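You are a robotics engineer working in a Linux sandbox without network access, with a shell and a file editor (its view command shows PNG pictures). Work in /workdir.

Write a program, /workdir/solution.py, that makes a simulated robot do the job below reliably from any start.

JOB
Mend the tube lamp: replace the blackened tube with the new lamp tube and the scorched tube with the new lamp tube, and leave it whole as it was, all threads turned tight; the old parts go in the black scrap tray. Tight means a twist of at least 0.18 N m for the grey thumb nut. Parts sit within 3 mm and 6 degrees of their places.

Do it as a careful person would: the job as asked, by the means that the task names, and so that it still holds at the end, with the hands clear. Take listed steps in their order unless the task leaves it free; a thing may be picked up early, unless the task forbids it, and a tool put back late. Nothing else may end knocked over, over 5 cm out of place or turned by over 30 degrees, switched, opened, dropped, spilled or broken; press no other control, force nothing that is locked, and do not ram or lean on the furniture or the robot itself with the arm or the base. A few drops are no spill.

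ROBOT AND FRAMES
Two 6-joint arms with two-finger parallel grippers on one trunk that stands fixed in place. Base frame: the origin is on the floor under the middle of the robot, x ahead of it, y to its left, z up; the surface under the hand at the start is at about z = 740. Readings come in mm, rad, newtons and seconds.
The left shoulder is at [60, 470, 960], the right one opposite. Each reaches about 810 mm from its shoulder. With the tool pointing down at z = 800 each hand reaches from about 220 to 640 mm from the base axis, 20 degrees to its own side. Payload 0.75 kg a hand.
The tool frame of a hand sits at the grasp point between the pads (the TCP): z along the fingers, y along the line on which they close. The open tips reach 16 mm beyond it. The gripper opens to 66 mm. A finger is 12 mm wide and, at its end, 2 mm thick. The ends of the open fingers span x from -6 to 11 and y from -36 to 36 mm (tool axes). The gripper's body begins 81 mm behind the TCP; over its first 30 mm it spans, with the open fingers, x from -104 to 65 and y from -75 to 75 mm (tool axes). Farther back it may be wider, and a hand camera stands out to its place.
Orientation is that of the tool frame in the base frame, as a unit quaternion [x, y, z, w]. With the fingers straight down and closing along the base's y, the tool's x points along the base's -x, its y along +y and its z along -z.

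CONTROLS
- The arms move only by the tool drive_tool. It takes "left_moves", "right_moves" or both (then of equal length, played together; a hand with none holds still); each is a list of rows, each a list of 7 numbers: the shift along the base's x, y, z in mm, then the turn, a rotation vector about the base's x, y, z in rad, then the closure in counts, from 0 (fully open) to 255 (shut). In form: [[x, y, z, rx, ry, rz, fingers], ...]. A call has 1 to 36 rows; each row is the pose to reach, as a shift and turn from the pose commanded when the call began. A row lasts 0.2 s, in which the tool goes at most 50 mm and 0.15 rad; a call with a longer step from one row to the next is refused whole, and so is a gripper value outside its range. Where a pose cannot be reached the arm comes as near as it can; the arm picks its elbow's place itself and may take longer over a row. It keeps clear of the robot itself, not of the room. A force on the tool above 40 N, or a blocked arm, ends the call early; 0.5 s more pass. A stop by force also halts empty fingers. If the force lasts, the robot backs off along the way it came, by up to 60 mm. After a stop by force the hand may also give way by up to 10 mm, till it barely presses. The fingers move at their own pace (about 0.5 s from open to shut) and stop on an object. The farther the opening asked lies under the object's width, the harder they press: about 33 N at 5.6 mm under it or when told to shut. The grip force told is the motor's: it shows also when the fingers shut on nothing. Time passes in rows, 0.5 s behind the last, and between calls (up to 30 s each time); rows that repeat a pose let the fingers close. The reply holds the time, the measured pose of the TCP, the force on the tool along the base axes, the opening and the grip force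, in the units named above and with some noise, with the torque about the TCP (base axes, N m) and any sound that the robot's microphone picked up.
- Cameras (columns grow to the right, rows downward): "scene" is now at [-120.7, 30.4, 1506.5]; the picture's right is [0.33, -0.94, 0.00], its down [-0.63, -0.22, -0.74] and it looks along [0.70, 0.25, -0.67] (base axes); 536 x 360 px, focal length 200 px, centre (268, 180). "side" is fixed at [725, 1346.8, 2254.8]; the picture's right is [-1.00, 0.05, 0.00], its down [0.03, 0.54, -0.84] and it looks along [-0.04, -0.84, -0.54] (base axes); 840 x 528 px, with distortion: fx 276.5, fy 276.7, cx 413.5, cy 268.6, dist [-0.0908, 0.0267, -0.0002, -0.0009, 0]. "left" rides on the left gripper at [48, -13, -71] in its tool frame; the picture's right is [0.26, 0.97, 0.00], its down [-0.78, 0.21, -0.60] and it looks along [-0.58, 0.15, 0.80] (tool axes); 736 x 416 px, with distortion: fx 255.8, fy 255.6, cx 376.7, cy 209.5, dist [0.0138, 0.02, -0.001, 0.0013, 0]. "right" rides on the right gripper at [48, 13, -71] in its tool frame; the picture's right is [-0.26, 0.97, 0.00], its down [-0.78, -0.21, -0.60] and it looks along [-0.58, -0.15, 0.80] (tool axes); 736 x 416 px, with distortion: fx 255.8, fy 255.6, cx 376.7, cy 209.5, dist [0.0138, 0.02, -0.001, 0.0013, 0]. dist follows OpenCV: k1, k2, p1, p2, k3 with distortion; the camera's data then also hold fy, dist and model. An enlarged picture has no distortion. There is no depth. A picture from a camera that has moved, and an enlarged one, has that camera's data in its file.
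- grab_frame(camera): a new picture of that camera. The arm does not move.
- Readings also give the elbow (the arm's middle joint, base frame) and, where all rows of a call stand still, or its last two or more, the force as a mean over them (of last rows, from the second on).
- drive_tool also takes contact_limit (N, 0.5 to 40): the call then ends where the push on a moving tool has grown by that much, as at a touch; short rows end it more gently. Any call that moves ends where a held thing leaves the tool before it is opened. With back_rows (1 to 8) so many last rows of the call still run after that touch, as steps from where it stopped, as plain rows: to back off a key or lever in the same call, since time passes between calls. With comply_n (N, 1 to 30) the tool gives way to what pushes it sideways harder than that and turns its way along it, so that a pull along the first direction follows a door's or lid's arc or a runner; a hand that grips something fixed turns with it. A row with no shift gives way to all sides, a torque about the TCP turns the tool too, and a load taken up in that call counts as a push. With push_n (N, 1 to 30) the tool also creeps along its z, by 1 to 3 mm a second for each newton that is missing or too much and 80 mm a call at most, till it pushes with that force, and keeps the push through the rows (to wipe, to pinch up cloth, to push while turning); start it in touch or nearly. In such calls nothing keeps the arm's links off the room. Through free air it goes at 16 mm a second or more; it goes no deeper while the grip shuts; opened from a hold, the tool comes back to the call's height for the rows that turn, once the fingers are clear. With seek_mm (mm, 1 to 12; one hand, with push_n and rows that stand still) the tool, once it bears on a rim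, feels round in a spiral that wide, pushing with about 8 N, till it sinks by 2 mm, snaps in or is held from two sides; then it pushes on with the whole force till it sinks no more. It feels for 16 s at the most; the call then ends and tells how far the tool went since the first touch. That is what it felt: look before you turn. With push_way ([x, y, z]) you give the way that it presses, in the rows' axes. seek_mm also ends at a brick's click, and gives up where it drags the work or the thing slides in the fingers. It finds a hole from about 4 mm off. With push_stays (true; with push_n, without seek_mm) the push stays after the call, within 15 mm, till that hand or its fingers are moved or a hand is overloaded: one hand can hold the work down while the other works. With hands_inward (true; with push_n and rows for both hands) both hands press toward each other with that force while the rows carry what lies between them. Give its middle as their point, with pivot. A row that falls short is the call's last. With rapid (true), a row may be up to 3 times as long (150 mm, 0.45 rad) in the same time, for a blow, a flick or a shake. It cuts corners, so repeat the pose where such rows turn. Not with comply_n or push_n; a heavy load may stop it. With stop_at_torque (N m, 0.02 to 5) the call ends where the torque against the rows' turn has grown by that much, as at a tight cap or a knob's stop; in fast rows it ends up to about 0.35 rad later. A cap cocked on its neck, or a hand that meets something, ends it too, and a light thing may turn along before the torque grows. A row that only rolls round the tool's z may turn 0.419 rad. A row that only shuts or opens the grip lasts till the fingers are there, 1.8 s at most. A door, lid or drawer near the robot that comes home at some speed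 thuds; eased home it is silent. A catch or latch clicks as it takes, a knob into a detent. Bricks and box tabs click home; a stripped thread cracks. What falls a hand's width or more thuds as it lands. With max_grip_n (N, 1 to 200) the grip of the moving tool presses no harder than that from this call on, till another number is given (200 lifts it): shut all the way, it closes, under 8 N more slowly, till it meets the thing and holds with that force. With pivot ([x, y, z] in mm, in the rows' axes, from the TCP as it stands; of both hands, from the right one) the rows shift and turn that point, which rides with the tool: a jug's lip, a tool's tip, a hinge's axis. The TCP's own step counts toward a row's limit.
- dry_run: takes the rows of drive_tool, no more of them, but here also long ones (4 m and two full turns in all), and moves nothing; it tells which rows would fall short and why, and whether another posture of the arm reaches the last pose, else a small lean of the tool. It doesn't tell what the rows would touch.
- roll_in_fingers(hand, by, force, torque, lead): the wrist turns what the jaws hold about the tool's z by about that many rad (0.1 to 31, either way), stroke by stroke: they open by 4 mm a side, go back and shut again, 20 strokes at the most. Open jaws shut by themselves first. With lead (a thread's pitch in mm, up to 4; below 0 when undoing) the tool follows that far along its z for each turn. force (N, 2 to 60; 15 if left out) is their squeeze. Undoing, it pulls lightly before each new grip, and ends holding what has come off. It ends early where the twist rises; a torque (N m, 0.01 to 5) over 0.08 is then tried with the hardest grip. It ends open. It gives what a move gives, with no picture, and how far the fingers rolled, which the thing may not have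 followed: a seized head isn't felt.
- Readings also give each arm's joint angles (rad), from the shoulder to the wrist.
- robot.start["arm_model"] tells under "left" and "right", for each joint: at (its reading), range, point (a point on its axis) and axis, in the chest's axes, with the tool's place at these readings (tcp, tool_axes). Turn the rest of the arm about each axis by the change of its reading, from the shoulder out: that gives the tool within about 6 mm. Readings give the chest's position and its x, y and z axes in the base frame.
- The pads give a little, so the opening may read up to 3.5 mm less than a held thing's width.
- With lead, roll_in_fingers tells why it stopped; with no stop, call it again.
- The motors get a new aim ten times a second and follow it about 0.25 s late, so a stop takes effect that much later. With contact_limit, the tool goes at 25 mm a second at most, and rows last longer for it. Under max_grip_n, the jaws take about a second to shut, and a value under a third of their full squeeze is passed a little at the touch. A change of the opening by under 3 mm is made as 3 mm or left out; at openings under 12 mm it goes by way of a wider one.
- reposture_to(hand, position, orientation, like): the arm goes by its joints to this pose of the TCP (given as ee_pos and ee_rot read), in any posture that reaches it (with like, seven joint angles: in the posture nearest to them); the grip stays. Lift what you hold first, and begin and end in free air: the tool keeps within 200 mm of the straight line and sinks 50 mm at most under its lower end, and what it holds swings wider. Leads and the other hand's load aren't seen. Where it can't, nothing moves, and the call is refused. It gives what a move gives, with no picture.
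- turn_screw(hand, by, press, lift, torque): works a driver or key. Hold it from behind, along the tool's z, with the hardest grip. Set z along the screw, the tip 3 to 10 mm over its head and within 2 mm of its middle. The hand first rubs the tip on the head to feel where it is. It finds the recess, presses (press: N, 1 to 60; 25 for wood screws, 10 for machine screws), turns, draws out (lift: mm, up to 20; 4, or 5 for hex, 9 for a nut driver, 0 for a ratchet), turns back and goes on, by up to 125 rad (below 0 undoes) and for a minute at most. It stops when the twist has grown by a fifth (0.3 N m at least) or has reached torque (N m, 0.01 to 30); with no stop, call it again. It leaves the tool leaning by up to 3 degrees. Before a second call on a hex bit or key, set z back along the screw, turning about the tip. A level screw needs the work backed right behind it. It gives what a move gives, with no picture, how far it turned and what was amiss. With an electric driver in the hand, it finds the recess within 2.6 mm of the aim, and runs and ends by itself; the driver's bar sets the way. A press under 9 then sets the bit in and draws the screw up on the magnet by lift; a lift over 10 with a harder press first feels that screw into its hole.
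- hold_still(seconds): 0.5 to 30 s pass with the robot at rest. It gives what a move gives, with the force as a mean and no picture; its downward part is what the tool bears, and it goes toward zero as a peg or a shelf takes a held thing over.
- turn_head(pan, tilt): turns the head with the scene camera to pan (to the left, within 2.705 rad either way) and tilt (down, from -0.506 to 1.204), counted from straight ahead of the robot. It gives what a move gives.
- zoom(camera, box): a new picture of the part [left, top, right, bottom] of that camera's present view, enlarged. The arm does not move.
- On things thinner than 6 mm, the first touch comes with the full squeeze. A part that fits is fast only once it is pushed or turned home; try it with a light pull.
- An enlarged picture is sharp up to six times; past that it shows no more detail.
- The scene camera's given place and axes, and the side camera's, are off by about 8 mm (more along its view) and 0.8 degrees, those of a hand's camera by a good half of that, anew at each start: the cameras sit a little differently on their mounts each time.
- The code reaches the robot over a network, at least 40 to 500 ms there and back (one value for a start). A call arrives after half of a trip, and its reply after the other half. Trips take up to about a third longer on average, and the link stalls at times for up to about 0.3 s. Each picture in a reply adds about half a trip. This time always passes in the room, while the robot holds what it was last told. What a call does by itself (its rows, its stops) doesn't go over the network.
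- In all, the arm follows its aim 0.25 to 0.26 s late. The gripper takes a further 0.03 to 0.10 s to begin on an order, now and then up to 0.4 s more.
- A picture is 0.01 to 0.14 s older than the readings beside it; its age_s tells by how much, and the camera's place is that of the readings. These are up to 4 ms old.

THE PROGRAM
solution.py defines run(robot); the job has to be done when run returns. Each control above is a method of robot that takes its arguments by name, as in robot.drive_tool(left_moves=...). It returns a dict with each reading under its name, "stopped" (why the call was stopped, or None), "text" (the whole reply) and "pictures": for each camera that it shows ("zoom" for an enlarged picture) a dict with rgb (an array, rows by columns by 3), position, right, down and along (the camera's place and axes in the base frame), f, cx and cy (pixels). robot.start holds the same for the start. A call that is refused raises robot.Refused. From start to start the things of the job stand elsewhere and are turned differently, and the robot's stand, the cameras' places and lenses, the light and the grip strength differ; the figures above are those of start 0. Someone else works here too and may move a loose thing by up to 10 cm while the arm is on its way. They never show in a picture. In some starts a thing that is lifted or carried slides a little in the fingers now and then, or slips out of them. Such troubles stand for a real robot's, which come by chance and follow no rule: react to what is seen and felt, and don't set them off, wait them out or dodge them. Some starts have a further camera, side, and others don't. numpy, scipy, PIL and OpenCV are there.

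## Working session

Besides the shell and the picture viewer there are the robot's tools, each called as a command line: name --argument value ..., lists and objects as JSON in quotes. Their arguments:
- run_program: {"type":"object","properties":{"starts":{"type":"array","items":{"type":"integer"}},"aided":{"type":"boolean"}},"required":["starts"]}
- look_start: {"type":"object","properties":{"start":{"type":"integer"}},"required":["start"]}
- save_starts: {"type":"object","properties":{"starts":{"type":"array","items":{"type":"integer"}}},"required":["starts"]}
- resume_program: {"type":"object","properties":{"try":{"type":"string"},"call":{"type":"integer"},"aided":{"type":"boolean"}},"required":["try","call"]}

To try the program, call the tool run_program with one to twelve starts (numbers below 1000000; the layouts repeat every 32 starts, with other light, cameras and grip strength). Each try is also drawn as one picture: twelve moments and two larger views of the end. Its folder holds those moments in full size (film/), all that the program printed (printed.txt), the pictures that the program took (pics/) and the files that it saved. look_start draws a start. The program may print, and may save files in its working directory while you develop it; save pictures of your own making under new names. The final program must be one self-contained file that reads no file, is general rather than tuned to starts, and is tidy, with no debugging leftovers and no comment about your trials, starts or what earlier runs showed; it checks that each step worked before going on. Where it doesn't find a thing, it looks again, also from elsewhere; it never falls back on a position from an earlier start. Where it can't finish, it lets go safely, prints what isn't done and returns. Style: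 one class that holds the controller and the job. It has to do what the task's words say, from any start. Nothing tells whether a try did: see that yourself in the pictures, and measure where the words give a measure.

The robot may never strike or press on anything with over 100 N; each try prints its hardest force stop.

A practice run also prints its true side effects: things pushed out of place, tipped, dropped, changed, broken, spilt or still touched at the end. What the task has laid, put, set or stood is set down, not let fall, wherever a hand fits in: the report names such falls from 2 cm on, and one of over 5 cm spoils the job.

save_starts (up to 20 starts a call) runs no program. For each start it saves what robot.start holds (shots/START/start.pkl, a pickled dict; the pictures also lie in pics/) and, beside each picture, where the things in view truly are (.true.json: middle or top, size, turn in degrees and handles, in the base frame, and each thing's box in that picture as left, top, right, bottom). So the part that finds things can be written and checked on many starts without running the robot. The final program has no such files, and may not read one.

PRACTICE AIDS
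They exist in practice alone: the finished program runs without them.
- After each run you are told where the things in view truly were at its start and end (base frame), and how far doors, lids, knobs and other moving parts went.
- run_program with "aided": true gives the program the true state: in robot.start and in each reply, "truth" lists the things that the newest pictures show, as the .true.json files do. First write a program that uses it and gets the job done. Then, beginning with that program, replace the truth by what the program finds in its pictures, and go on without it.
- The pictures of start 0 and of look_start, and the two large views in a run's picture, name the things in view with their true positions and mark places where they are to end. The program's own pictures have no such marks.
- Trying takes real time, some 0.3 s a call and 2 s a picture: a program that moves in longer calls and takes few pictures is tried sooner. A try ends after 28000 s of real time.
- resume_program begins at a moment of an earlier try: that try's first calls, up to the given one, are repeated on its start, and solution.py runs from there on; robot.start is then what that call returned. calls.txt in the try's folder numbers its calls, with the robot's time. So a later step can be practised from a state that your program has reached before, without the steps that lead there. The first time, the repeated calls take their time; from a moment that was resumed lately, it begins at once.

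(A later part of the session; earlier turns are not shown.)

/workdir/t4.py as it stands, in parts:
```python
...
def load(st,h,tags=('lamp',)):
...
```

View /workdir/v/a.png

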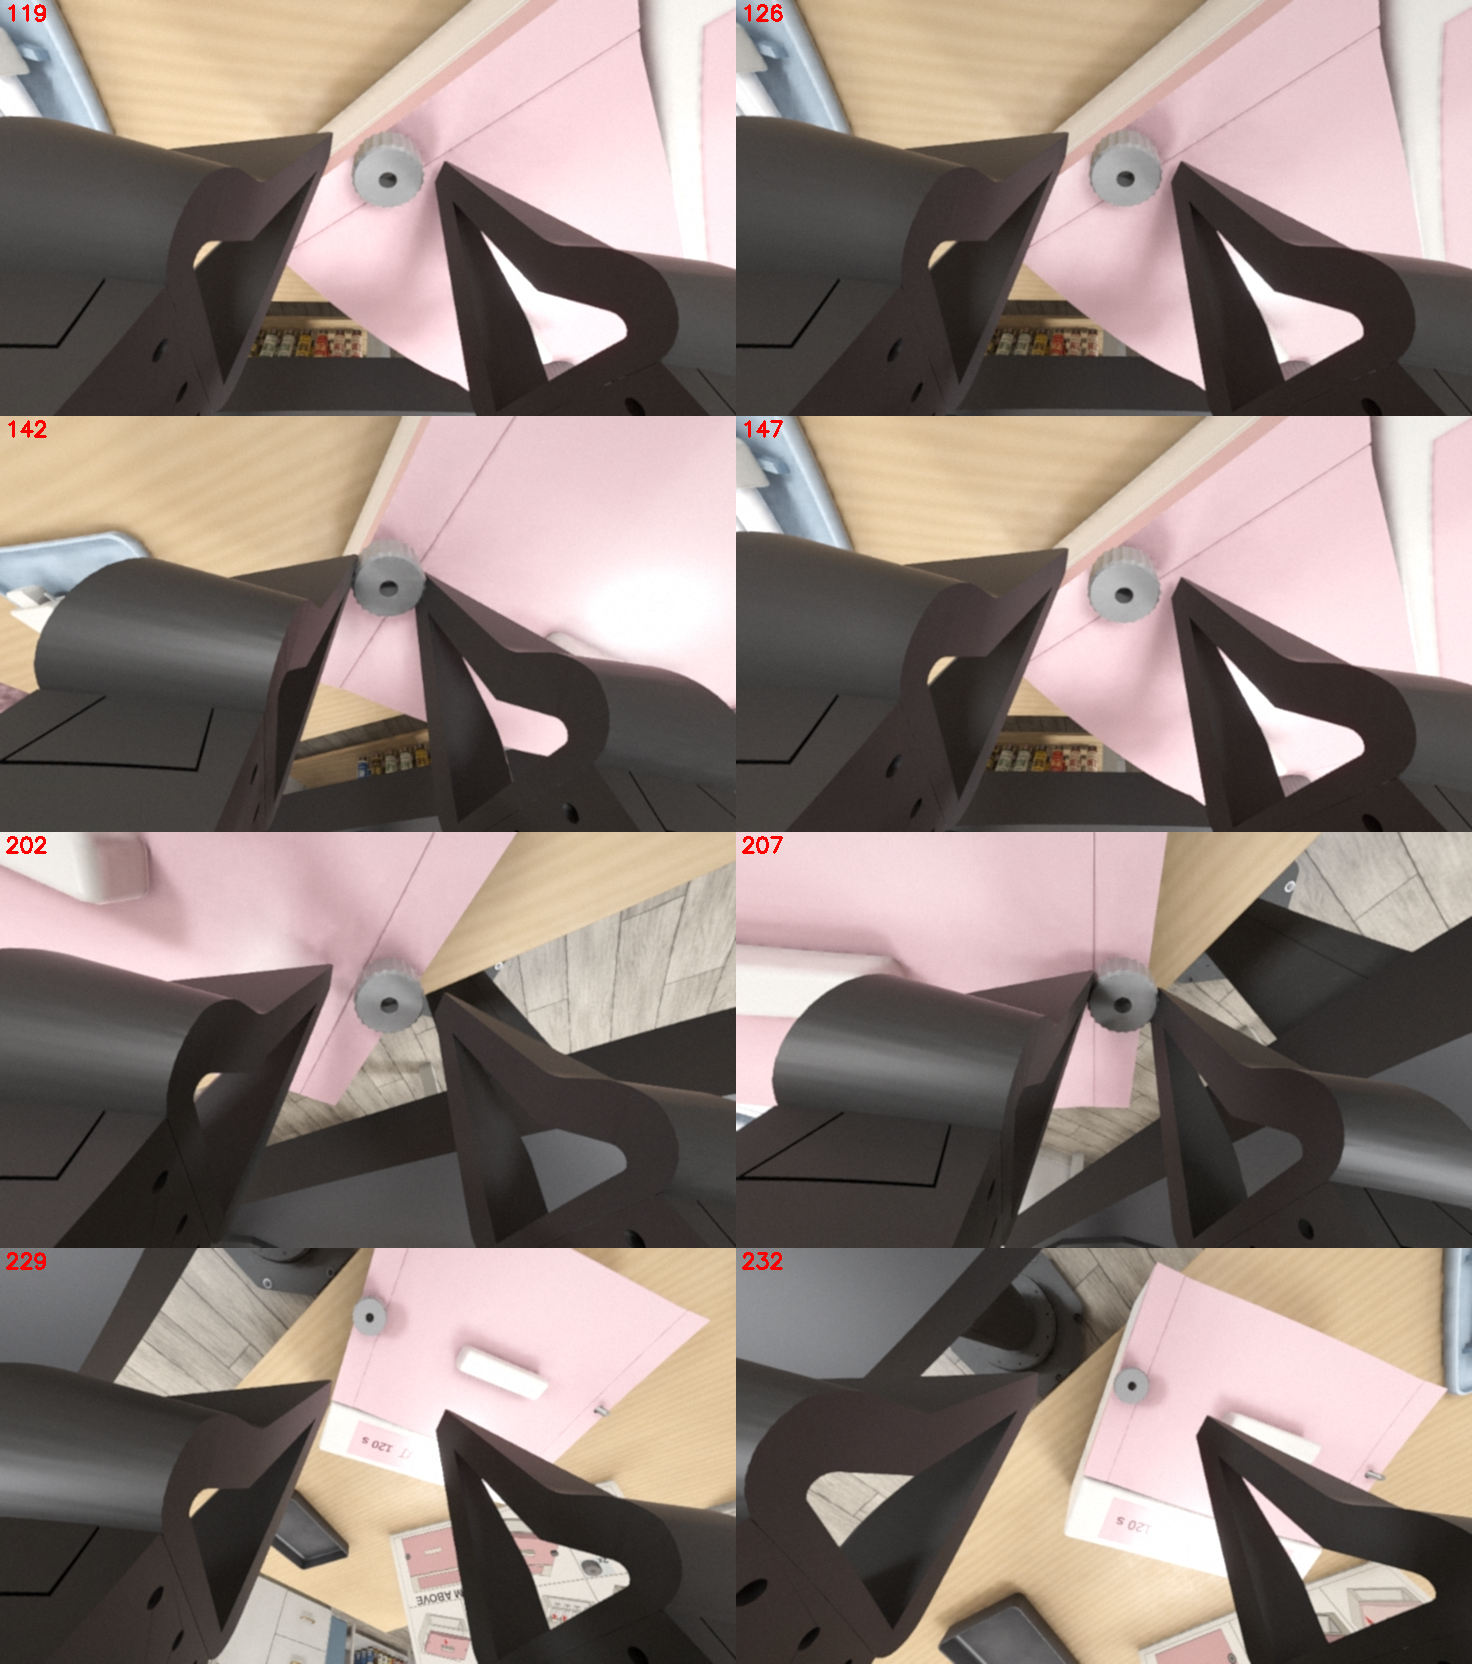

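```bash
cd /workdir && cp -r src src_ctx16a && cat src/e_find.py
```

```text
    # ---- finding things

    def fits_in(self, views, shape, low, high, yaws, cell=4.0, floor=TABLE, doubt=(10, 10, 6, 2, 2, 4), swing=False):
        """All fits of a model that stands somewhere in a region, the best first."""
        fits = []
        for view in views:
            for guess in search(view, shape, low, high, yaws, cell, 2 if len(views) > 1 else 5, floor):
                fits.append(locate(view, shape, guess, doubt, 10, swing))
                fits[-1].view = view
        return sorted(fits, key=lambda fit: -fit.score)

    def survey(self):
        """Look over the table with both hands, and find what stands on it."""
        for arm in self.arms:
            self.jump(arm, arm.parked)
        views = [view for arm in self.arms for view in self.overlook(arm)]
        views += self.find_lamp(views[3:7] + views[-4:])
        for view in views:
            view.tool = forward(view.arm, view.q + view.arm.offsets)
            view.pose = view.tool @ view.arm.camera
        self.map_table([[view for view in views if view.arm is arm] for arm in self.arms])

    def find_lamp(self, views):
        """Find the lamp and calibrate both arms on it; give the closer views that this takes."""
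        shape, doubt, closer = closed_lamp(), (20, 20, 20, 4, 4, 4), []
        fits = self.fits_in(views, shape, (280, -200), (620, 480), np.arange(-170, -9, 4.0), doubt=doubt, swing=True)
        if not fits or fits[0].share < 0.65:
            raise InterruptedError("the lamp is not to be seen")
        self.lamp = make_thing("lamp", shape, LAMP_BOX, on_table(*fits[0].pose[:2, 3], yaw_of(fits[0].pose)))
        fixes = [(fit.view.arm, fit.view.q, inverse(fit.view.tool) @ fit.pose) for fit in fits
                 if fit.share > 0.65 and fit.score > fits[0].score / 2 and norm((fit.pose - fits[0].pose)[:3, 3]) < 120]
        for arm in self.arms:
            self.calibrate_joints(fixes)
            for pose in self.viewpoints(arm, apply(self.lamp.pose, [0, 20, FLANGE]), 7):
                self.jump(arm, pose)
                view = self.look(arm)
                closer.append(view)
                fit = locate(view, shape, self.lamp.pose, doubt, 45, True)
                if fit.share > 0.65 and fit.support > 60:
                    fixes.append((arm, view.q, inverse(view.tool) @ fit.pose))
                    self.calibrate_joints(fixes)
            self.park(arm)
            if sum(seer is arm for seer, _, _ in fixes) < 2:
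                raise InterruptedError(f"the {arm.name} hand doesn't see the lamp")
        print(np.degrees(self.left.offsets), np.degrees(self.right.offsets), self.lamp.pose[:2, 3], yaw_of(self.lamp.pose), len(fixes))  #D
        return closer

    def map_table(self, own):
        """Find the trays, the table's edges and whatever else stands on it, in each hand's own views."""
        trays = []
        for name, shape, views, low, high in (("tube tray", stock_model(), own[0][:5], (280, 200), (640, 780)),
                                              ("scrap tray", scrap_model(), own[1][:5], (280, -580), (660, -20))):
            fit = best_of(self.fits_in(views, shape, low, high, np.arange(-180, 0, 5.0)))
            if not fit or fit.share < 0.7:
                raise InterruptedError(f"the {name} is not to be seen")
            trays.append(make_thing(name, shape, TRAY_BOX, on_table(*fit.pose[:2, 3], yaw_of(fit.pose))))
        self.stock, self.scrap = trays
        self.scrap.cover = 0.42
        likeness = np.concatenate([wood_likeness(views, self.lamp.pose) for views in own])
        votes, looks = (likeness > 0.55).sum(0), np.isfinite(likeness).sum(0)
        wood = (votes > 0) & (votes >= 0.5 * looks) | (looks == 0) & footprint(self.lamp.pose, LAMP_BOX, 70)
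        wood |= footprint(self.lamp.pose, LAMP_BOX, 12)
        rows = np.flatnonzero(wood[:, 30:80].mean(1) > 0.7)
        top = np.zeros_like(wood)
        top[rows[0]:rows[-1] + 1, np.flatnonzero(wood[rows].mean(0) > 0.5)[0]:] = True
        clutter = top & ~wood & (MAP_POINTS[..., 0] > 500)
        for tray in trays:
            clutter &= ~footprint(tray.pose, TRAY_BOX, 25)
        self.from_edge = depths(top)
        self.from_clutter = depths(cv2.morphologyEx(clutter.astype(np.uint8), cv2.MORPH_OPEN, np.ones((9, 9))) == 0)

    def look_past(self, arm):
        """A view in which what the hand carries is blanked out."""
        view = self.look(arm)
        if arm.thing:
            block(view, apply(view.tool @ arm.held, corners(*np.array(arm.thing.box) + [[-2], [2]])))
        return view

    def is_apart(self, thing, pose):
        """Whether a place is not that of another thing of the same kind, be it loose or in the lamp."""
        others = [(other.box, other.pose) for other in self.loose if other is not thing]
        others += [(TUBE_BOX, self.lamp.pose @ SOCKETS[k]) for k in self.filled]
        others += [(NUT_BOX, self.stud(nut.arm, nut.side)) for nut in self.nuts if nut.mounted]
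        middle = middle_of(thing, pose)
        return all(norm(middle_of(thing, other) - middle) > 17 for box, other in others if box == thing.box)

    def is_plausible(self, view, thing, fit):
        plain = roughness(view, apply(fit.pose, thing.shape.plain)) < 0.24
        return plain and fit.support > 8 and fit.spread[:2].max() < 3.6 and self.is_apart(thing, fit.pose)

    def in_place(self, view, thing, reach):
        """The best fit of a thing where it was last known to be."""
        level = resting(thing)
        guesses = [level] + [thing.pose] * bool(thing.pose[2, 2] < 0.9993 or abs(thing.pose - level)[2, 3] > 6)
        return best_of(locate(view, thing.shape, guess, STANDING, reach) for guess in guesses)

    def fix(self, arm, thing, reach=25):
        """Correct a thing's place from where the hand is now; tell whether it is seen there.

        A poor fit is also tried farther along the thing's edges, in case it was moved."""
        view, level = self.look_past(arm), resting(thing)
        fit = self.in_place(view, thing, reach)
        if fit.share < 0.9:
            fit = self.askew(view, thing, fit, level)
        if fit.share < 0.85:
            for step in np.concatenate([np.outer((-75, -50, -25, 25, 50, 75), axis) for axis in (X, Y)]):
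                rival = locate(view, thing.shape, level @ shift(*step), STANDING, 25)
                better = rival.share > max(fit.share + 0.05, 0.75) and rival.score > fit.score + 3
                if better and self.is_apart(thing, rival.pose):
                    fit = rival
        self.debug("fix " + thing.name, view, thing.shape, fit, thing.pose)  #D
        if not self.believe(view, thing, fit):
            return False
        arm.rise = np.clip((apply(fit.pose, thing.shape.centre) - apply(level, thing.shape.centre))[2], -5, 5)
        return True

    def refine(self, arm, thing, reach, doubt, *elsewhere):
        """Like fix, for a thing that this hand has just seen from nearby."""
        view, guesses = self.look_past(arm), [shift(z=arm.rise) @ resting(thing), *elsewhere]
        fit = best_of(locate(view, thing.shape, guess, doubt, reach) for guess in guesses)
        self.debug("refine " + thing.name, view, thing.shape, fit, thing.pose)  #D
        return self.believe(view, thing, fit)

    def believe(self, view, thing, fit):
        """Take a fit for the thing's place if it is a good one; tell whether it is."""
        seen = fit.share > thing.share and self.is_plausible(view, thing, fit)
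        if seen:
            thing.pose = fit.pose
        return seen

    def askew(self, view, thing, fit, near):
        """The fit, or a clearly better one of the thing lying tilted near a pose."""
        guesses = [near @ about(thing.shape.centre, rotation(np.radians(tilt))) for tilt in thing.tilts]
        rivals = [locate(view, thing.shape, guess, (8, 8, 8, 4, 4, 4), 25) for guess in guesses]
        return best_of([fit] + [rival for rival in rivals if rival.score > fit.score + 4])

    def lying_fits(self, view, thing, yaws, reach):
        """Fits of a thing that lies about level, in its last known place or round it."""
        levels = [thing.level] + [TABLE + floor for floor in thing.floors if abs(TABLE + floor - thing.level) > 6]
        fits = [fit for level in levels
                for fit in self.fits_in([view], thing.shape, thing.pose[:2, 3] - reach, thing.pose[:2, 3] + reach,
                                        yaws, 1 + size_of(thing) / 120, level, (10, 10, 3, 2, 2, 4))]
        fits.append(self.in_place(view, thing, 12))
        fits[-1].score += 8 * (fits[-1].share > 0.85)
        fits = sorted((fit for fit in fits if self.is_apart(thing, fit.pose)), key=lambda fit: -fit.score)
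        return fits + [self.askew(view, thing, fit, fit.pose) for fit in fits[:3] if fits[0].share < 0.9]

    def leaning_fits(self, view, thing, yaws):
        """Good fits of a thing that has fallen from where it was last known to be, and leans on something."""
        pivot, fits = np.r_[thing.pose[:2, 3], TABLE + 60], []
        for slope in (about(pivot, slope) for slope in thing.slopes):
            sloped = Record(**{**vars(view), "pose": inverse(slope) @ view.pose})
            guesses = search(sloped, thing.shape, pivot[:2] - 120, pivot[:2] + 120, yaws, 3.3, 2,
                             pivot[2] - thing.shape.centre[2])
            fits += [locate(view, thing.shape, slope @ guess, (15, 15, 20, 8, 8, 5), 15) for guess in guesses]
        return [fit for fit in fits if fit.share > 0.8]

    def find(self, arm, thing):
        """Search for a thing round its last known place, from above and from other sides; wider after each mishap."""
        reach = 150 + 40 * min(self.tries, 5)
        middle = facing(arm, shift(*middle_of(thing, resting(thing))))
        yaws = yaw_of(thing.pose) + np.arange(-thing.swing, thing.swing + 1, 5.0)
        beside = [side * arm.sign * Y for side in (230, 170, -230, -170)]
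        for offset in beside if arm.thing else reach * np.array([ZERO, 0.85 * Y, -0.85 * Y, -0.6 * X, 0.6 * X]):
            pose = self.aimed(arm, apply(middle, offset), 110 + reach + 0.4 * size_of(thing))
            if pose is None or pose[2, 3] < CARRY_LEVEL - 30:
                continue
            self.travel(arm, pose)
            if not arm.thing and arm.opening < OPEN:
                self.grip(arm, OPEN)
            view = self.look_past(arm)
            for other in thing.shuns:
                block(view, apply(other.pose, corners(*other.box)))
            fits = self.lying_fits(view, thing, yaws, reach) + self.leaning_fits(view, thing, yaws)
            fits = [fit for fit in fits if self.is_plausible(view, thing, fit)]
            fit = max(fits, key=lambda fit: fit.score * fit.share, default=None)
            if fit: self.debug("find " + thing.name, view, thing.shape, fit, thing.pose)  #D
            if fit and fit.share > 0.72 and fit.cover > thing.cover:
                thing.pose, level = fit.pose, levelled(fit.pose, thing.shape.centre)[2, 3]
                if thing.floors and abs(level - thing.level) > 5:
                    thing.level = level
                return
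        raise InterruptedError(f"the {thing.name} is not to be seen")

    def fix_held(self, arm):
        """Measure how the thing lies in the fingers. A larger slip is believed only where it fits clearly better."""
        view, thing = self.look(arm), arm.thing
        guess = view.tool @ between_pads(arm.held)
        fit = locate(view, thing.shape, guess, np.minimum(thing.slip, (2, 2, 1, 0.6, 0.6, 0.6)), 10)
        tilted = [view.tool @ about(PAD, turn(Y, tilt)) @ between_pads(arm.held) for tilt in (0, -6, 6)]
        slipped = best_of(locate(view, thing.shape, pose, thing.slip, 25) for pose in tilted)
        if slipped.score > fit.score + 1: print(f"      loose {slipped.score:.1f} {slipped.share:.2f} tight {fit.score:.1f} {fit.share:.2f}")  #D
        if slipped.score > fit.score + 4:
            fit = slipped
        self.debug("held " + thing.name, view, thing.shape, fit, guess)  #D
        if fit.share > 0.5:
            arm.held = inverse(view.tool) @ fit.pose

    # ---- taking and leaving things

    def hover(self, arm, thing, relative, opening=None):
        """Bring the hand to a pose that is tied to a thing, and see the thing from there."""
        for _ in range(3):
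            self.travel(arm, thing.pose @ relative)
            if opening is not None and opening != arm.opening:
                self.grip(arm, opening)
            expected = thing.pose
            if not self.fix(arm, thing):
                self.find(arm, thing)
            elif norm(difference(thing.pose @ relative, expected @ relative)[:3]) < 15:
                return
        raise InterruptedError(f"the {thing.name} is not where it seemed to be")

    def close_in(self, arm, thing, grip, opening, back=70):
        """Put the open fingers round a grip on a thing, looking on the way down."""
        self.hover(arm, thing, grip @ shift(z=-back), opening)
        if min(self.reach_margin(arm, shift(z=lift) @ thing.pose @ grip) for lift in (0, 45)) < 0:
            grip = self.long_grip(arm, thing, grip)
        for heights, speed in (((22,), 70), ((6, 0), 40)):
            expected = thing.pose @ grip
            self.move(arm, *[shift(z=height) @ expected for height in heights], speed=speed)
            if not self.fix(arm, thing, 15) or norm(difference(thing.pose @ grip, expected)[:3]) > 9:
                raise InterruptedError(f"the {thing.name} has gone from its place")
        self.settle(arm, thing.pose @ grip, 1.0)
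        self.show(arm, "closed in", thing.pose @ grip)  #D
        miss = difference(thing.pose @ grip, self.tool(arm))
        if norm(miss[:2]) > 4 or not -4 < miss[2] < 5:
            raise InterruptedError(f"the fingers don't get round the {thing.name}")

    def grasp(self, arm, thing):
        if abs(self.grip(arm, 0, thing.squeeze) - thing.width) > 3.5:
            raise InterruptedError(f"the fingers missed the {thing.name}")
        arm.thing, arm.held = thing, between_pads(inverse(self.tool(arm)) @ thing.pose)
        self.show(arm, "grasped " + thing.name, thing.pose)  #D

    def pick(self, arm, thing, grip):
        """Lift a thing that lies free."""
        self.close_in(arm, thing, grip, min(thing.width + 20, 44))
        self.grasp(arm, thing)
        self.move(arm, shift(z=45) @ self.tool(arm), speed=50)
        self.fix_held(arm)

    def let_go(self, arm, room=16):
        """Stop pushing and open the fingers by so much."""
        self.relax(arm)
        if arm.thing:
            arm.thing.pose, arm.thing = self.tool(arm) @ arm.held, None
        self.grip(arm, min(self.width(arm) + room, OPEN))

    def put_down(self, arm, place, room=16):
        """Carry the thing to a place, lower it until it rests there and leave it."""
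        thing = arm.thing
        self.travel(arm, shift(z=35) @ place @ inverse(arm.held))
        self.fix_held(arm)
        goal = place @ inverse(arm.held)
        self.move(arm, shift(z=7) @ goal, speed=50)
        thing.level = place[2, 3]
        for depth in range(1, 17, 3):
            self.move(arm, shift(z=-depth) @ goal, speed=15, free=False)
            self.show(arm, f"down {depth}", goal)  #D
            if self.tool(arm)[2, 3] > goal[2, 3] - depth + 2.5:
                break
        else:
            raise InterruptedError(f"the {thing.name} finds nothing to rest on")
        self.let_go(arm, room)
        self.move(arm, shift(z=45) @ self.tool(arm), speed=60)
```

```bash
cd /workdir && grep -h "pulled: gap" runs/057_start*/out.txt runs/062_start*/out.txt runs/055_start*/out.txt | awk '{print $5, $7, $9, $10, $11}' | sort -n | awk '{printf "%s/%s(%s,%s,%s) ", $1,$2,$3,$4,$5} END{print NR}' | fold -w 220; grep -n "def choose_grip" -A22 src/f_plan.py; grep -n "def reflector_place" -A28 src/f_plan.py
```

```text
-6.7/3.1(0.90,36,1.5) -3.9/2.9(0.91,64,0.5) -3.1/3.4(0.88,37,1.5) -2.9/2.3(0.90,36,1.5) -2.8/5.4(0.87,34,1.5) -2.6/2.9(0.88,52,1.7) -2.3/4.8(0.93,39,1.6) -2.0/3.6(0.88,35,1.3) -1.9/6.0(0.90,35,1.3) -1.6/2.1(0.90,38,1.4) 
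-1.4/3.1(0.85,35,1.5) -1.4/4.1(0.88,35,1.6) -1.1/1.5(0.89,54,1.6) -1.0/-0.1(0.89,40,1.4) -1.0/0.2(0.92,78,0.2) -1.0/0.8(0.92,127,0.2) -1.0/1.8(0.94,79,0.2) -1.0/2.9(0.84,48,1.6) -0.8/0.6(0.93,63,0.7) -0.8/2.6(0.89,54,1.6
) -0.8/2.7(0.84,59,0.5) -0.8/3.4(0.94,78,0.2) -0.7/0.3(0.87,41,1.4) -0.7/1.9(0.88,60,0.4) -0.7/2.9(0.91,90,0.2) -0.7/5.1(0.89,64,0.6) -0.6/1.2(0.92,123,0.3) -0.6/1.3(0.92,34,1.6) -0.6/1.5(0.94,78,0.2) -0.6/4.2(0.91,96,0.
2) -0.6/4.6(0.91,48,1.3) -0.6/6.4(0.85,89,0.2) -0.5/0.1(0.92,35,1.8) -0.5/3.5(0.94,102,0.2) -0.5/4.0(0.87,101,0.2) -0.4/-0.0(0.92,34,1.7) -0.4/1.3(0.90,78,0.2) -0.4/2.0(0.89,98,0.2) -0.4/2.1(0.88,43,1.3) -0.4/2.4(0.90,35
,1.9) -0.4/2.5(0.88,37,1.7) -0.4/2.6(0.93,99,0.2) -0.4/3.1(0.84,61,0.6) -0.3/-0.1(0.88,61,0.4) -0.3/0.7(0.87,34,1.9) -0.3/1.0(0.92,130,0.3) -0.3/1.1(0.83,45,0.5) -0.3/1.1(0.91,43,1.1) -0.3/1.3(0.90,86,0.2) -0.3/1.5(0.85,
34,1.2) -0.3/1.6(0.85,45,0.5) -0.3/2.1(0.93,39,1.5) -0.3/3.1(0.87,41,1.2) -0.3/3.5(0.91,58,0.7) -0.3/4.1(0.94,68,0.5) -0.3/4.2(0.85,33,1.9) -0.3/4.6(0.96,68,0.6) -0.2/0.9(0.92,134,0.3) -0.2/0.9(0.94,144,0.3) -0.2/1.6(0.9
3,38,1.6) -0.2/1.8(0.92,60,0.6) -0.2/2.9(0.90,55,0.7) -0.2/2.9(0.90,63,0.4) -0.2/3.7(0.88,100,0.2) -0.2/3.7(0.89,72,0.2) -0.2/4.4(0.93,63,0.6) -0.2/4.8(0.95,60,0.7) -0.2/5.0(0.93,111,0.2) -0.1/0.8(0.87,45,0.5) -0.1/1.3(0
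.78,100,0.3) -0.1/1.3(0.89,32,1.3) -0.1/1.6(0.92,60,0.7) -0.1/1.8(0.89,58,0.5) -0.1/1.9(0.90,37,1.1) -0.1/1.9(0.93,38,1.4) -0.1/2.0(0.88,37,1.6) -0.1/2.0(0.88,61,0.3) -0.1/2.1(0.87,41,1.2) -0.1/2.2(0.84,54,1.5) -0.1/2.5(
0.87,33,1.8) -0.1/2.9(0.91,68,0.2) -0.1/3.0(0.86,101,0.2) -0.1/5.5(0.91,58,0.7) -0.1/6.5(0.81,52,0.7) -0.0/0.9(0.91,31,1.5) -0.0/1.7(0.85,34,1.1) -0.0/1.7(0.86,38,0.9) -0.0/1.9(0.90,66,0.3) -0.0/2.0(0.91,50,0.9) -0.0/2.1
(0.81,29,1.8) -0.0/2.3(0.91,53,0.9) -0.0/2.5(0.93,63,0.7) -0.0/3.7(0.91,62,0.7) -0.0/3.9(0.91,58,0.6) -0.0/4.0(0.92,100,0.2) -0.0/4.8(0.83,45,0.5) 0.0/0.7(0.84,27,1.2) 0.0/1.2(0.82,27,1.2) 0.0/1.2(0.93,38,1.0) 0.0/1.5(0.
87,33,1.6) 0.0/2.3(0.90,38,1.5) 0.0/2.6(0.88,35,1.0) 0.0/3.0(0.87,47,0.5) 0.0/3.1(0.89,34,1.9) 0.1/0.2(0.86,51,1.8) 0.1/0.5(0.89,36,1.8) 0.1/0.6(0.85,29,1.0) 0.1/1.2(0.83,43,2.0) 0.1/1.4(0.85,28,1.2) 0.1/1.5(0.85,34,1.1)
 0.1/1.5(0.88,49,0.8) 0.1/1.5(0.91,42,0.9) 0.1/1.6(0.91,32,1.3) 0.1/1.8(0.90,38,1.6) 0.1/1.8(0.90,44,0.9) 0.1/1.9(0.84,32,1.1) 0.1/1.9(0.85,28,2.2) 0.1/1.9(0.90,36,1.0) 0.1/2.5(0.91,79,0.2) 0.1/2.7(0.92,57,0.6) 0.1/2.9(0
.87,34,1.4) 0.1/3.1(0.89,49,1.0) 0.1/3.2(0.91,53,1.5) 0.1/4.2(0.91,63,0.8) 0.1/4.3(0.87,53,1.3) 0.1/5.1(0.87,58,1.3) 0.2/0.2(0.87,47,1.1) 0.2/0.5(0.92,46,1.0) 0.2/0.9(0.91,50,1.1) 0.2/1.3(0.89,39,1.0) 0.2/1.5(0.87,46,2.0
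) 0.2/1.6(0.89,68,0.6) 0.2/1.8(0.89,37,1.7) 0.2/2.4(0.85,35,1.0) 0.2/2.4(0.85,45,1.9) 0.2/2.4(0.87,40,1.2) 0.2/2.6(0.88,48,1.9) 0.2/2.9(0.88,37,1.0) 0.2/3.4(0.83,49,1.5) 0.2/3.6(0.87,34,1.6) 0.2/4.2(0.94,87,0.2) 0.2/5.3(
0.88,56,0.6) 0.3/1.4(0.86,31,3.4) 0.3/1.4(0.87,40,0.8) 0.3/1.4(0.92,34,1.7) 0.3/1.6(0.87,47,1.8) 0.3/1.7(0.88,64,0.7) 0.3/2.0(0.88,37,1.4) 0.3/2.2(0.87,60,0.8) 0.3/3.4(0.84,49,0.7) 0.3/3.6(0.85,46,0.9) 0.3/3.7(0.84,38,0.
9) 0.3/3.7(0.84,48,1.7) 0.4/0.0(0.90,38,1.4) 0.4/0.4(0.92,91,0.8) 0.4/0.6(0.85,56,0.6) 0.4/0.7(0.92,36,1.0) 0.4/1.6(0.89,40,0.9) 0.4/1.9(0.91,63,0.6) 0.4/2.5(0.88,29,1.2) 0.4/2.7(0.83,38,0.9) 0.4/2.7(0.88,50,0.4) 0.4/2.8
(0.83,34,1.4) 0.4/3.1(0.86,36,0.9) 0.4/3.2(0.91,53,0.9) 0.4/3.7(0.86,30,1.5) 0.4/3.7(0.89,33,1.5) 0.4/3.7(0.90,36,1.1) 0.4/3.7(0.93,37,0.9) 0.4/4.4(0.90,35,1.4) 0.5/0.3(0.90,74,0.2) 0.5/2.2(0.91,32,1.7) 0.5/3.3(0.87,34,0
.9) 0.5/4.9(0.92,73,0.2) 0.6/0.9(0.88,35,1.6) 0.6/1.8(0.89,47,0.8) 0.6/1.9(0.85,44,2.1) 0.6/1.9(0.88,38,1.5) 0.6/2.0(0.87,34,1.1) 0.6/2.1(0.90,36,3.0) 0.6/2.3(0.85,34,1.5) 0.6/2.3(0.88,38,1.6) 0.6/2.3(0.91,39,1.0) 0.6/2.
4(0.90,35,1.4) 0.6/3.9(0.87,54,1.5) 0.6/4.7(0.89,42,0.7) 0.6/6.3(0.94,50,0.8) 0.7/2.8(0.91,30,1.8) 0.7/3.0(0.92,34,1.6) 0.7/3.1(0.93,37,1.5) 0.7/4.0(0.92,47,0.9) 0.7/4.8(0.92,35,1.4) 0.8/0.3(0.93,126,0.3) 0.8/0.6(0.95,87
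,0.2) 0.8/1.6(0.93,38,1.5) 0.8/1.8(0.82,37,1.5) 0.8/2.1(0.87,45,1.9) 0.8/2.2(0.88,53,0.8) 0.8/3.5(0.89,66,0.5) 0.8/3.6(0.89,34,1.6) 0.8/4.4(0.89,47,1.3) 0.8/6.3(0.90,54,0.9) 0.9/0.6(0.93,43,1.2) 0.9/2.8(0.87,39,2.7) 0.9/
6.0(0.93,77,0.2) 1.0/1.2(0.88,36,1.4) 1.0/1.2(0.94,60,0.8) 1.0/2.2(0.86,36,1.6) 1.0/5.5(0.91,48,0.9) 1.0/5.7(0.85,35,1.5) 1.1/1.7(0.88,44,1.2) 1.1/1.7(0.88,52,0.8) 1.2/3.8(0.91,85,0.2) 1.2/6.1(0.85,34,1.6) 1.2/6.2(0.85,3
5,1.5) 1.3/3.8(0.89,47,2.3) 1.4/2.1(0.97,37,0.9) 1.4/2.4(0.88,36,1.0) 1.4/2.5(0.85,44,2.4) 1.4/4.3(0.87,34,1.0) 1.5/2.0(0.85,45,2.4) 1.5/3.1(0.90,38,1.5) 1.6/1.9(0.95,87,0.2) 1.7/7.8(0.94,88,0.2) 3.6/7.5(0.83,35,1.5) 5.0
/5.9(0.86,37,1.7) 5.4/5.6(0.94,84,0.2) 6.0/6.5(0.91,62,0.5) 6.1/6.5(0.89,39,1.2) 6.9/7.4(0.93,97,0.2) 6.9/7.6(0.92,58,0.6) 6.9/7.7(0.92,109,0.2) 7.0/7.9(0.96,108,0.2) 7.2/7.3(0.88,38,1.4) 7.2/7.5(0.87,40,1.4) 7.2/7.6(0.8
2,50,0.3) 7.2/8.2(0.89,67,0.6) 7.3/7.1(0.91,39,1.5) 7.3/7.6(0.86,36,1.6) 7.4/7.1(0.85,33,1.0) 7.4/7.1(0.91,41,1.2) 7.4/7.4(0.88,49,1.2) 7.5/7.3(0.81,42,2.2) 7.5/7.5(0.87,46,1.2) 7.5/7.6(0.94,76,0.2) 7.6/7.5(0.88,42,1.3) 
7.7/7.4(0.86,54,0.4) 7.8/7.4(0.90,45,0.7) 7.8/7.7(0.85,40,1.1) 7.8/8.1(0.96,65,0.6) 7.9/7.8(0.87,41,1.4) 8.0/7.9(0.90,37,1.6) 8.0/8.3(0.90,36,1.6) 8.0/8.4(0.96,112,0.2) 8.1/8.0(0.96,53,0.7) 8.2/8.0(0.86,36,1.2) 8.3/7.9(0
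.91,39,1.5) 8.3/8.1(0.86,36,1.2) 8.3/8.3(0.87,39,1.1) 8.5/8.1(0.84,37,1.2) 8.5/8.4(0.88,47,1.1) 8.5/8.5(0.84,42,1.0) 8.5/8.6(0.82,37,1.2) 8.5/8.9(0.90,44,1.4) 8.5/9.0(0.80,33,1.2) 8.6/8.2(0.89,39,1.3) 8.6/8.9(0.95,87,0.2
) 8.7/8.2(0.89,40,1.6) 8.7/8.5(0.88,44,1.3) 8.7/8.6(0.88,36,1.4) 8.8/8.8(0.86,48,1.1) 8.9/7.6(0.92,84,0.2) 9.0/8.2(0.94,81,0.3) 9.0/8.4(0.86,37,1.3) 9.0/8.9(0.90,45,1.3) 9.1/8.1(0.85,34,1.1) 9.1/8.8(0.85,39,1.5) 9.1/9.1(
0.85,46,0.4) 9.2/9.1(0.89,50,0.8) 9.3/10.0(0.92,111,0.2) 9.3/9.2(0.80,41,2.2) 9.4/8.9(0.87,41,1.2) 9.4/9.2(0.85,40,1.1) 9.4/9.6(0.92,90,0.2) 9.5/8.6(0.91,52,1.0) 9.5/9.3(0.88,44,1.0) 9.8/8.9(0.94,93,0.2) 10.0/8.8(0.84,47
,2.2) 10.2/8.9(0.93,79,0.2) 10.2/9.4(0.90,45,0.9) 10.2/9.7(0.89,41,1.5) 10.5/9.0(0.87,34,1.5) 10.6/10.0(0.91,77,0.3) 10.6/9.5(0.95,56,0.7) 10.9/10.3(0.92,45,1.6) 11.1/11.5(0.85,62,0.6) 14.7/16.9(0.77,34,1.7) 297
64:    def choose_grip(self, thing, *poses):
65-        """The arm and the grip that suit a thing best in all of these poses."""
66-        def worth(option):
67-            arm, grip = option
68-            return min(*self.lifted_margin(arm, np.array(poses) @ grip), 0.2) - 0.3 * (1 + grip[2, 2]) - 0.01 * arm.sign
69-        return max(product(self.arms, thing.grips), key=worth)
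70-
71-    def long_grip(self, arm, thing, grip):
72-        """For a grip that is too far away: one that takes the thing as if it lay level, leaning outward if need be."""
73-        upright, leans = levelled(thing.pose, grip[:3, 3]) @ grip, np.arange(0, 25, 2)
74-        tips, across = apply(upright, TIPS).mean(0), facing(arm, upright)[:3, 1]
75-        poses = np.array([shift(z=lean / 5) @ about(tips, turn(across, -lean)) @ upright for lean in leans])
76-        margins = self.reach_margin(arm, poses) - (poses[:, 2, 2] > -0.58)
77-        best = (np.minimum(margins, 0.02) - leans / 250).argmax()
78-        if margins[best] < -0.04:
79-            raise InterruptedError(f"the {thing.name} is out of reach")
80-        return inverse(thing.pose) @ poses[best]
81-
82-    def plate_margins(self, plate, poses):
83-        """The margins for holding the hood or the reflector, by arm and grip."""
84-        return np.array([self.lifted_margin(arm, poses @ grip, 70) for arm in self.arms for grip in plate.grips])
85-
86-    def plate_places(self, plate, room, overhang):
148:    def reflector_place(self):
149-        """Where the reflector can wait: on the table if there is room, else on the hood."""
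150-        plate, lamp = self.reflector, resting(self.lamp)
151-        places, clear = self.plate_places(plate, self.room(self.lamp, Record(pose=self.hood.place, box=HOOD_BOX)), 0)
152-        reached = (self.plate_margins(plate, places) > 0.08)[self.plate_margins(plate, lamp) > 0.03].any(0)
153-        places, clear = places[reached], clear[reached]
154-        for k in shortlist(8 * np.maximum(30 - clear, 0) + np.linalg.norm(places[:, :2, 3] - lamp[:2, 3], axis=1) / 20):
155-            if clear[k] > 10 and self.way_is_clear(plate, lamp, places[k]):
156-                print("reflector place", places[k][:2, 3], clear[k].round())  #D
157-                return places[k]
158-        return None
159-
160-    def nut_place(self, arm):
161-        """A bare spot near the arm's hand where a nut is out of the way and the hand has room round it."""
162-        plates = [Record(pose=plate.place, box=plate.box)
163-                  for plate in (self.hood, self.reflector) if plate.place is not None]
164-        from_tall = np.minimum(self.from_lamp(), self.from_clutter)[::2, ::2].ravel()
165-        from_low = np.minimum(self.room(*plates) - 10, self.from_edge)[::2, ::2].ravel()
166-        places = facing(arm, arrange(MAP_POINTS[::2, ::2].reshape(-1, 3), [0]))
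167-        clear = np.min([from_tall - 110, from_low - 35, 50 * self.lifted_margin(arm, places @ NUT_GRIP, 80) - 5], 0)
168-        far = np.linalg.norm(places[:, :3, 3] - self.tool(arm)[:3, 3], axis=1)
169-        best = (np.minimum(clear, 15) + np.minimum(from_tall, 170) / 20 - far / 100).argmax()
170-        print("nut place", places[best][:2, 3], clear[best].round(), from_tall[best].round())  #D
171-        return places[best]
172-
173-    def nut_grip(self, nut):
174-        """A grip on a loose nut, as upright as the things round it allow; another one at each try."""
175-        grips = np.array([pinch(3 * Z, heading, lean) for lean in (0, 20, -20, 35)
176-                          for heading in sorted(range(-150, 151, 30), key=abs)])
```

```bash
cd /workdir && python3 - <<'EOF'
import json,glob,re
for f in sorted(glob.glob('runs/063_start356/pics/*_*.json'),key=lambda f:int(re.findall(r'(\d+)_[a-z]+\.json',f)[0])):
    d=json.load(open(f)); n=f.split('/')[-1][:-5]
    if int(n.split('_')[0])>560 and int(n.split('_')[0])<900: print(n,[round(x) for x in d['position']],end='; ')
EOF
```

```text
562_left [411, 56, 887]; 570_left [413, 12, 930]; 574_left [614, 571, 909]; 577_left [542, 430, 1093]; 580_left [631, 515, 947]; 582_left [637, 531, 874]; 584_left [638, 531, 851]; 589_left [637, 533, 894]; 597_left [628, 553, 843]; 606_left [412, 13, 927]; 610_left [612, 571, 904]; 614_left [522, 420, 1126]; 617_left [632, 519, 942]; 619_left [644, 536, 877]; 621_left [644, 536, 850]; 628_left [645, 534, 897]; 635_left [628, 552, 838]; 645_left [414, 13, 925]; 649_left [613, 570, 906]; 652_left [506, 414, 1160]; 655_left [631, 517, 939]; 657_left [644, 532, 874]; 659_left [643, 534, 850]; 665_left [645, 532, 895]; 672_left [629, 553, 839]; 681_left [414, 13, 928]; 685_left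 [614, 570, 906]; 688_left [452, 410, 1178]; 692_left [634, 522, 943]; 694_left [646, 535, 875]; 696_left [645, 532, 847]; 701_left [646, 534, 894]; 708_left [625, 557, 833]; 717_left [414, 13, 927]; 721_left [610, 575, 893]; 723_left [630, 547, 919]; 726_left [640, 528, 875]; 728_left [638, 527, 851]; 732_left [638, 526, 897]; 735_left [412, 14, 938]; 748_left [414, 15, 908]; 752_left [425, 46, 991]; 755_left [456, 348, 928]; 757_left [455, 348, 880]; 759_left [455, 348, 858]; 764_left [452, 348, 900]; 766_left [424, 45, 998]; 775_left [424, 44, 966]; 781_left [423, 41, 968]; 785_left [455, 683, 900]; 787_left [454, 683, 899]; 789_left [454, 681, 851]; 791_left [452, 682, 829]; 795_left [456, 683, 881]; 797_left [421, 223, 982]; 800_left [420, 222, 956]; 801_left [420, 222, 956]; 803_left [507, 185, 959]; 804_left [507, 185, 959]; 816_left [511, 203, 948]; 824_left [420, 222, 1014]; 826_left [418, 223, 966]; 828_left [418, 222, 943]; 830_left [506, 184, 946]; 837_left [508, 186, 946]; 845_left [506, 186, 944]; 853_left [507, 185, 943]; 860_left [506, 185, 942]; 867_left [507, 187, 941]; 879_left [416, 212, 1007]; 881_left [416, 212, 959]; 883_left [415, 212, 938]; 
```

```bash
cd /workdir && python3 -c "
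import cv2,numpy as np
N=(574,577,584,589,597,614,708,728)
ims=[cv2.imread(f'runs/063_start356/pics/{n:03d}_left.png') for n in N]
for im,n in zip(ims,N): cv2.putText(im,str(n),(5,20),0,.7,(0,0,255),2)
cv2.imwrite('v/a.png',cv2.resize(np.vstack([np.hstack(ims[i:i+2]) for i in range(0,8,2)]),None,fx=.75,fy=.75,interpolation=cv2.INTER_AREA))"
```

```text
(no output)
```

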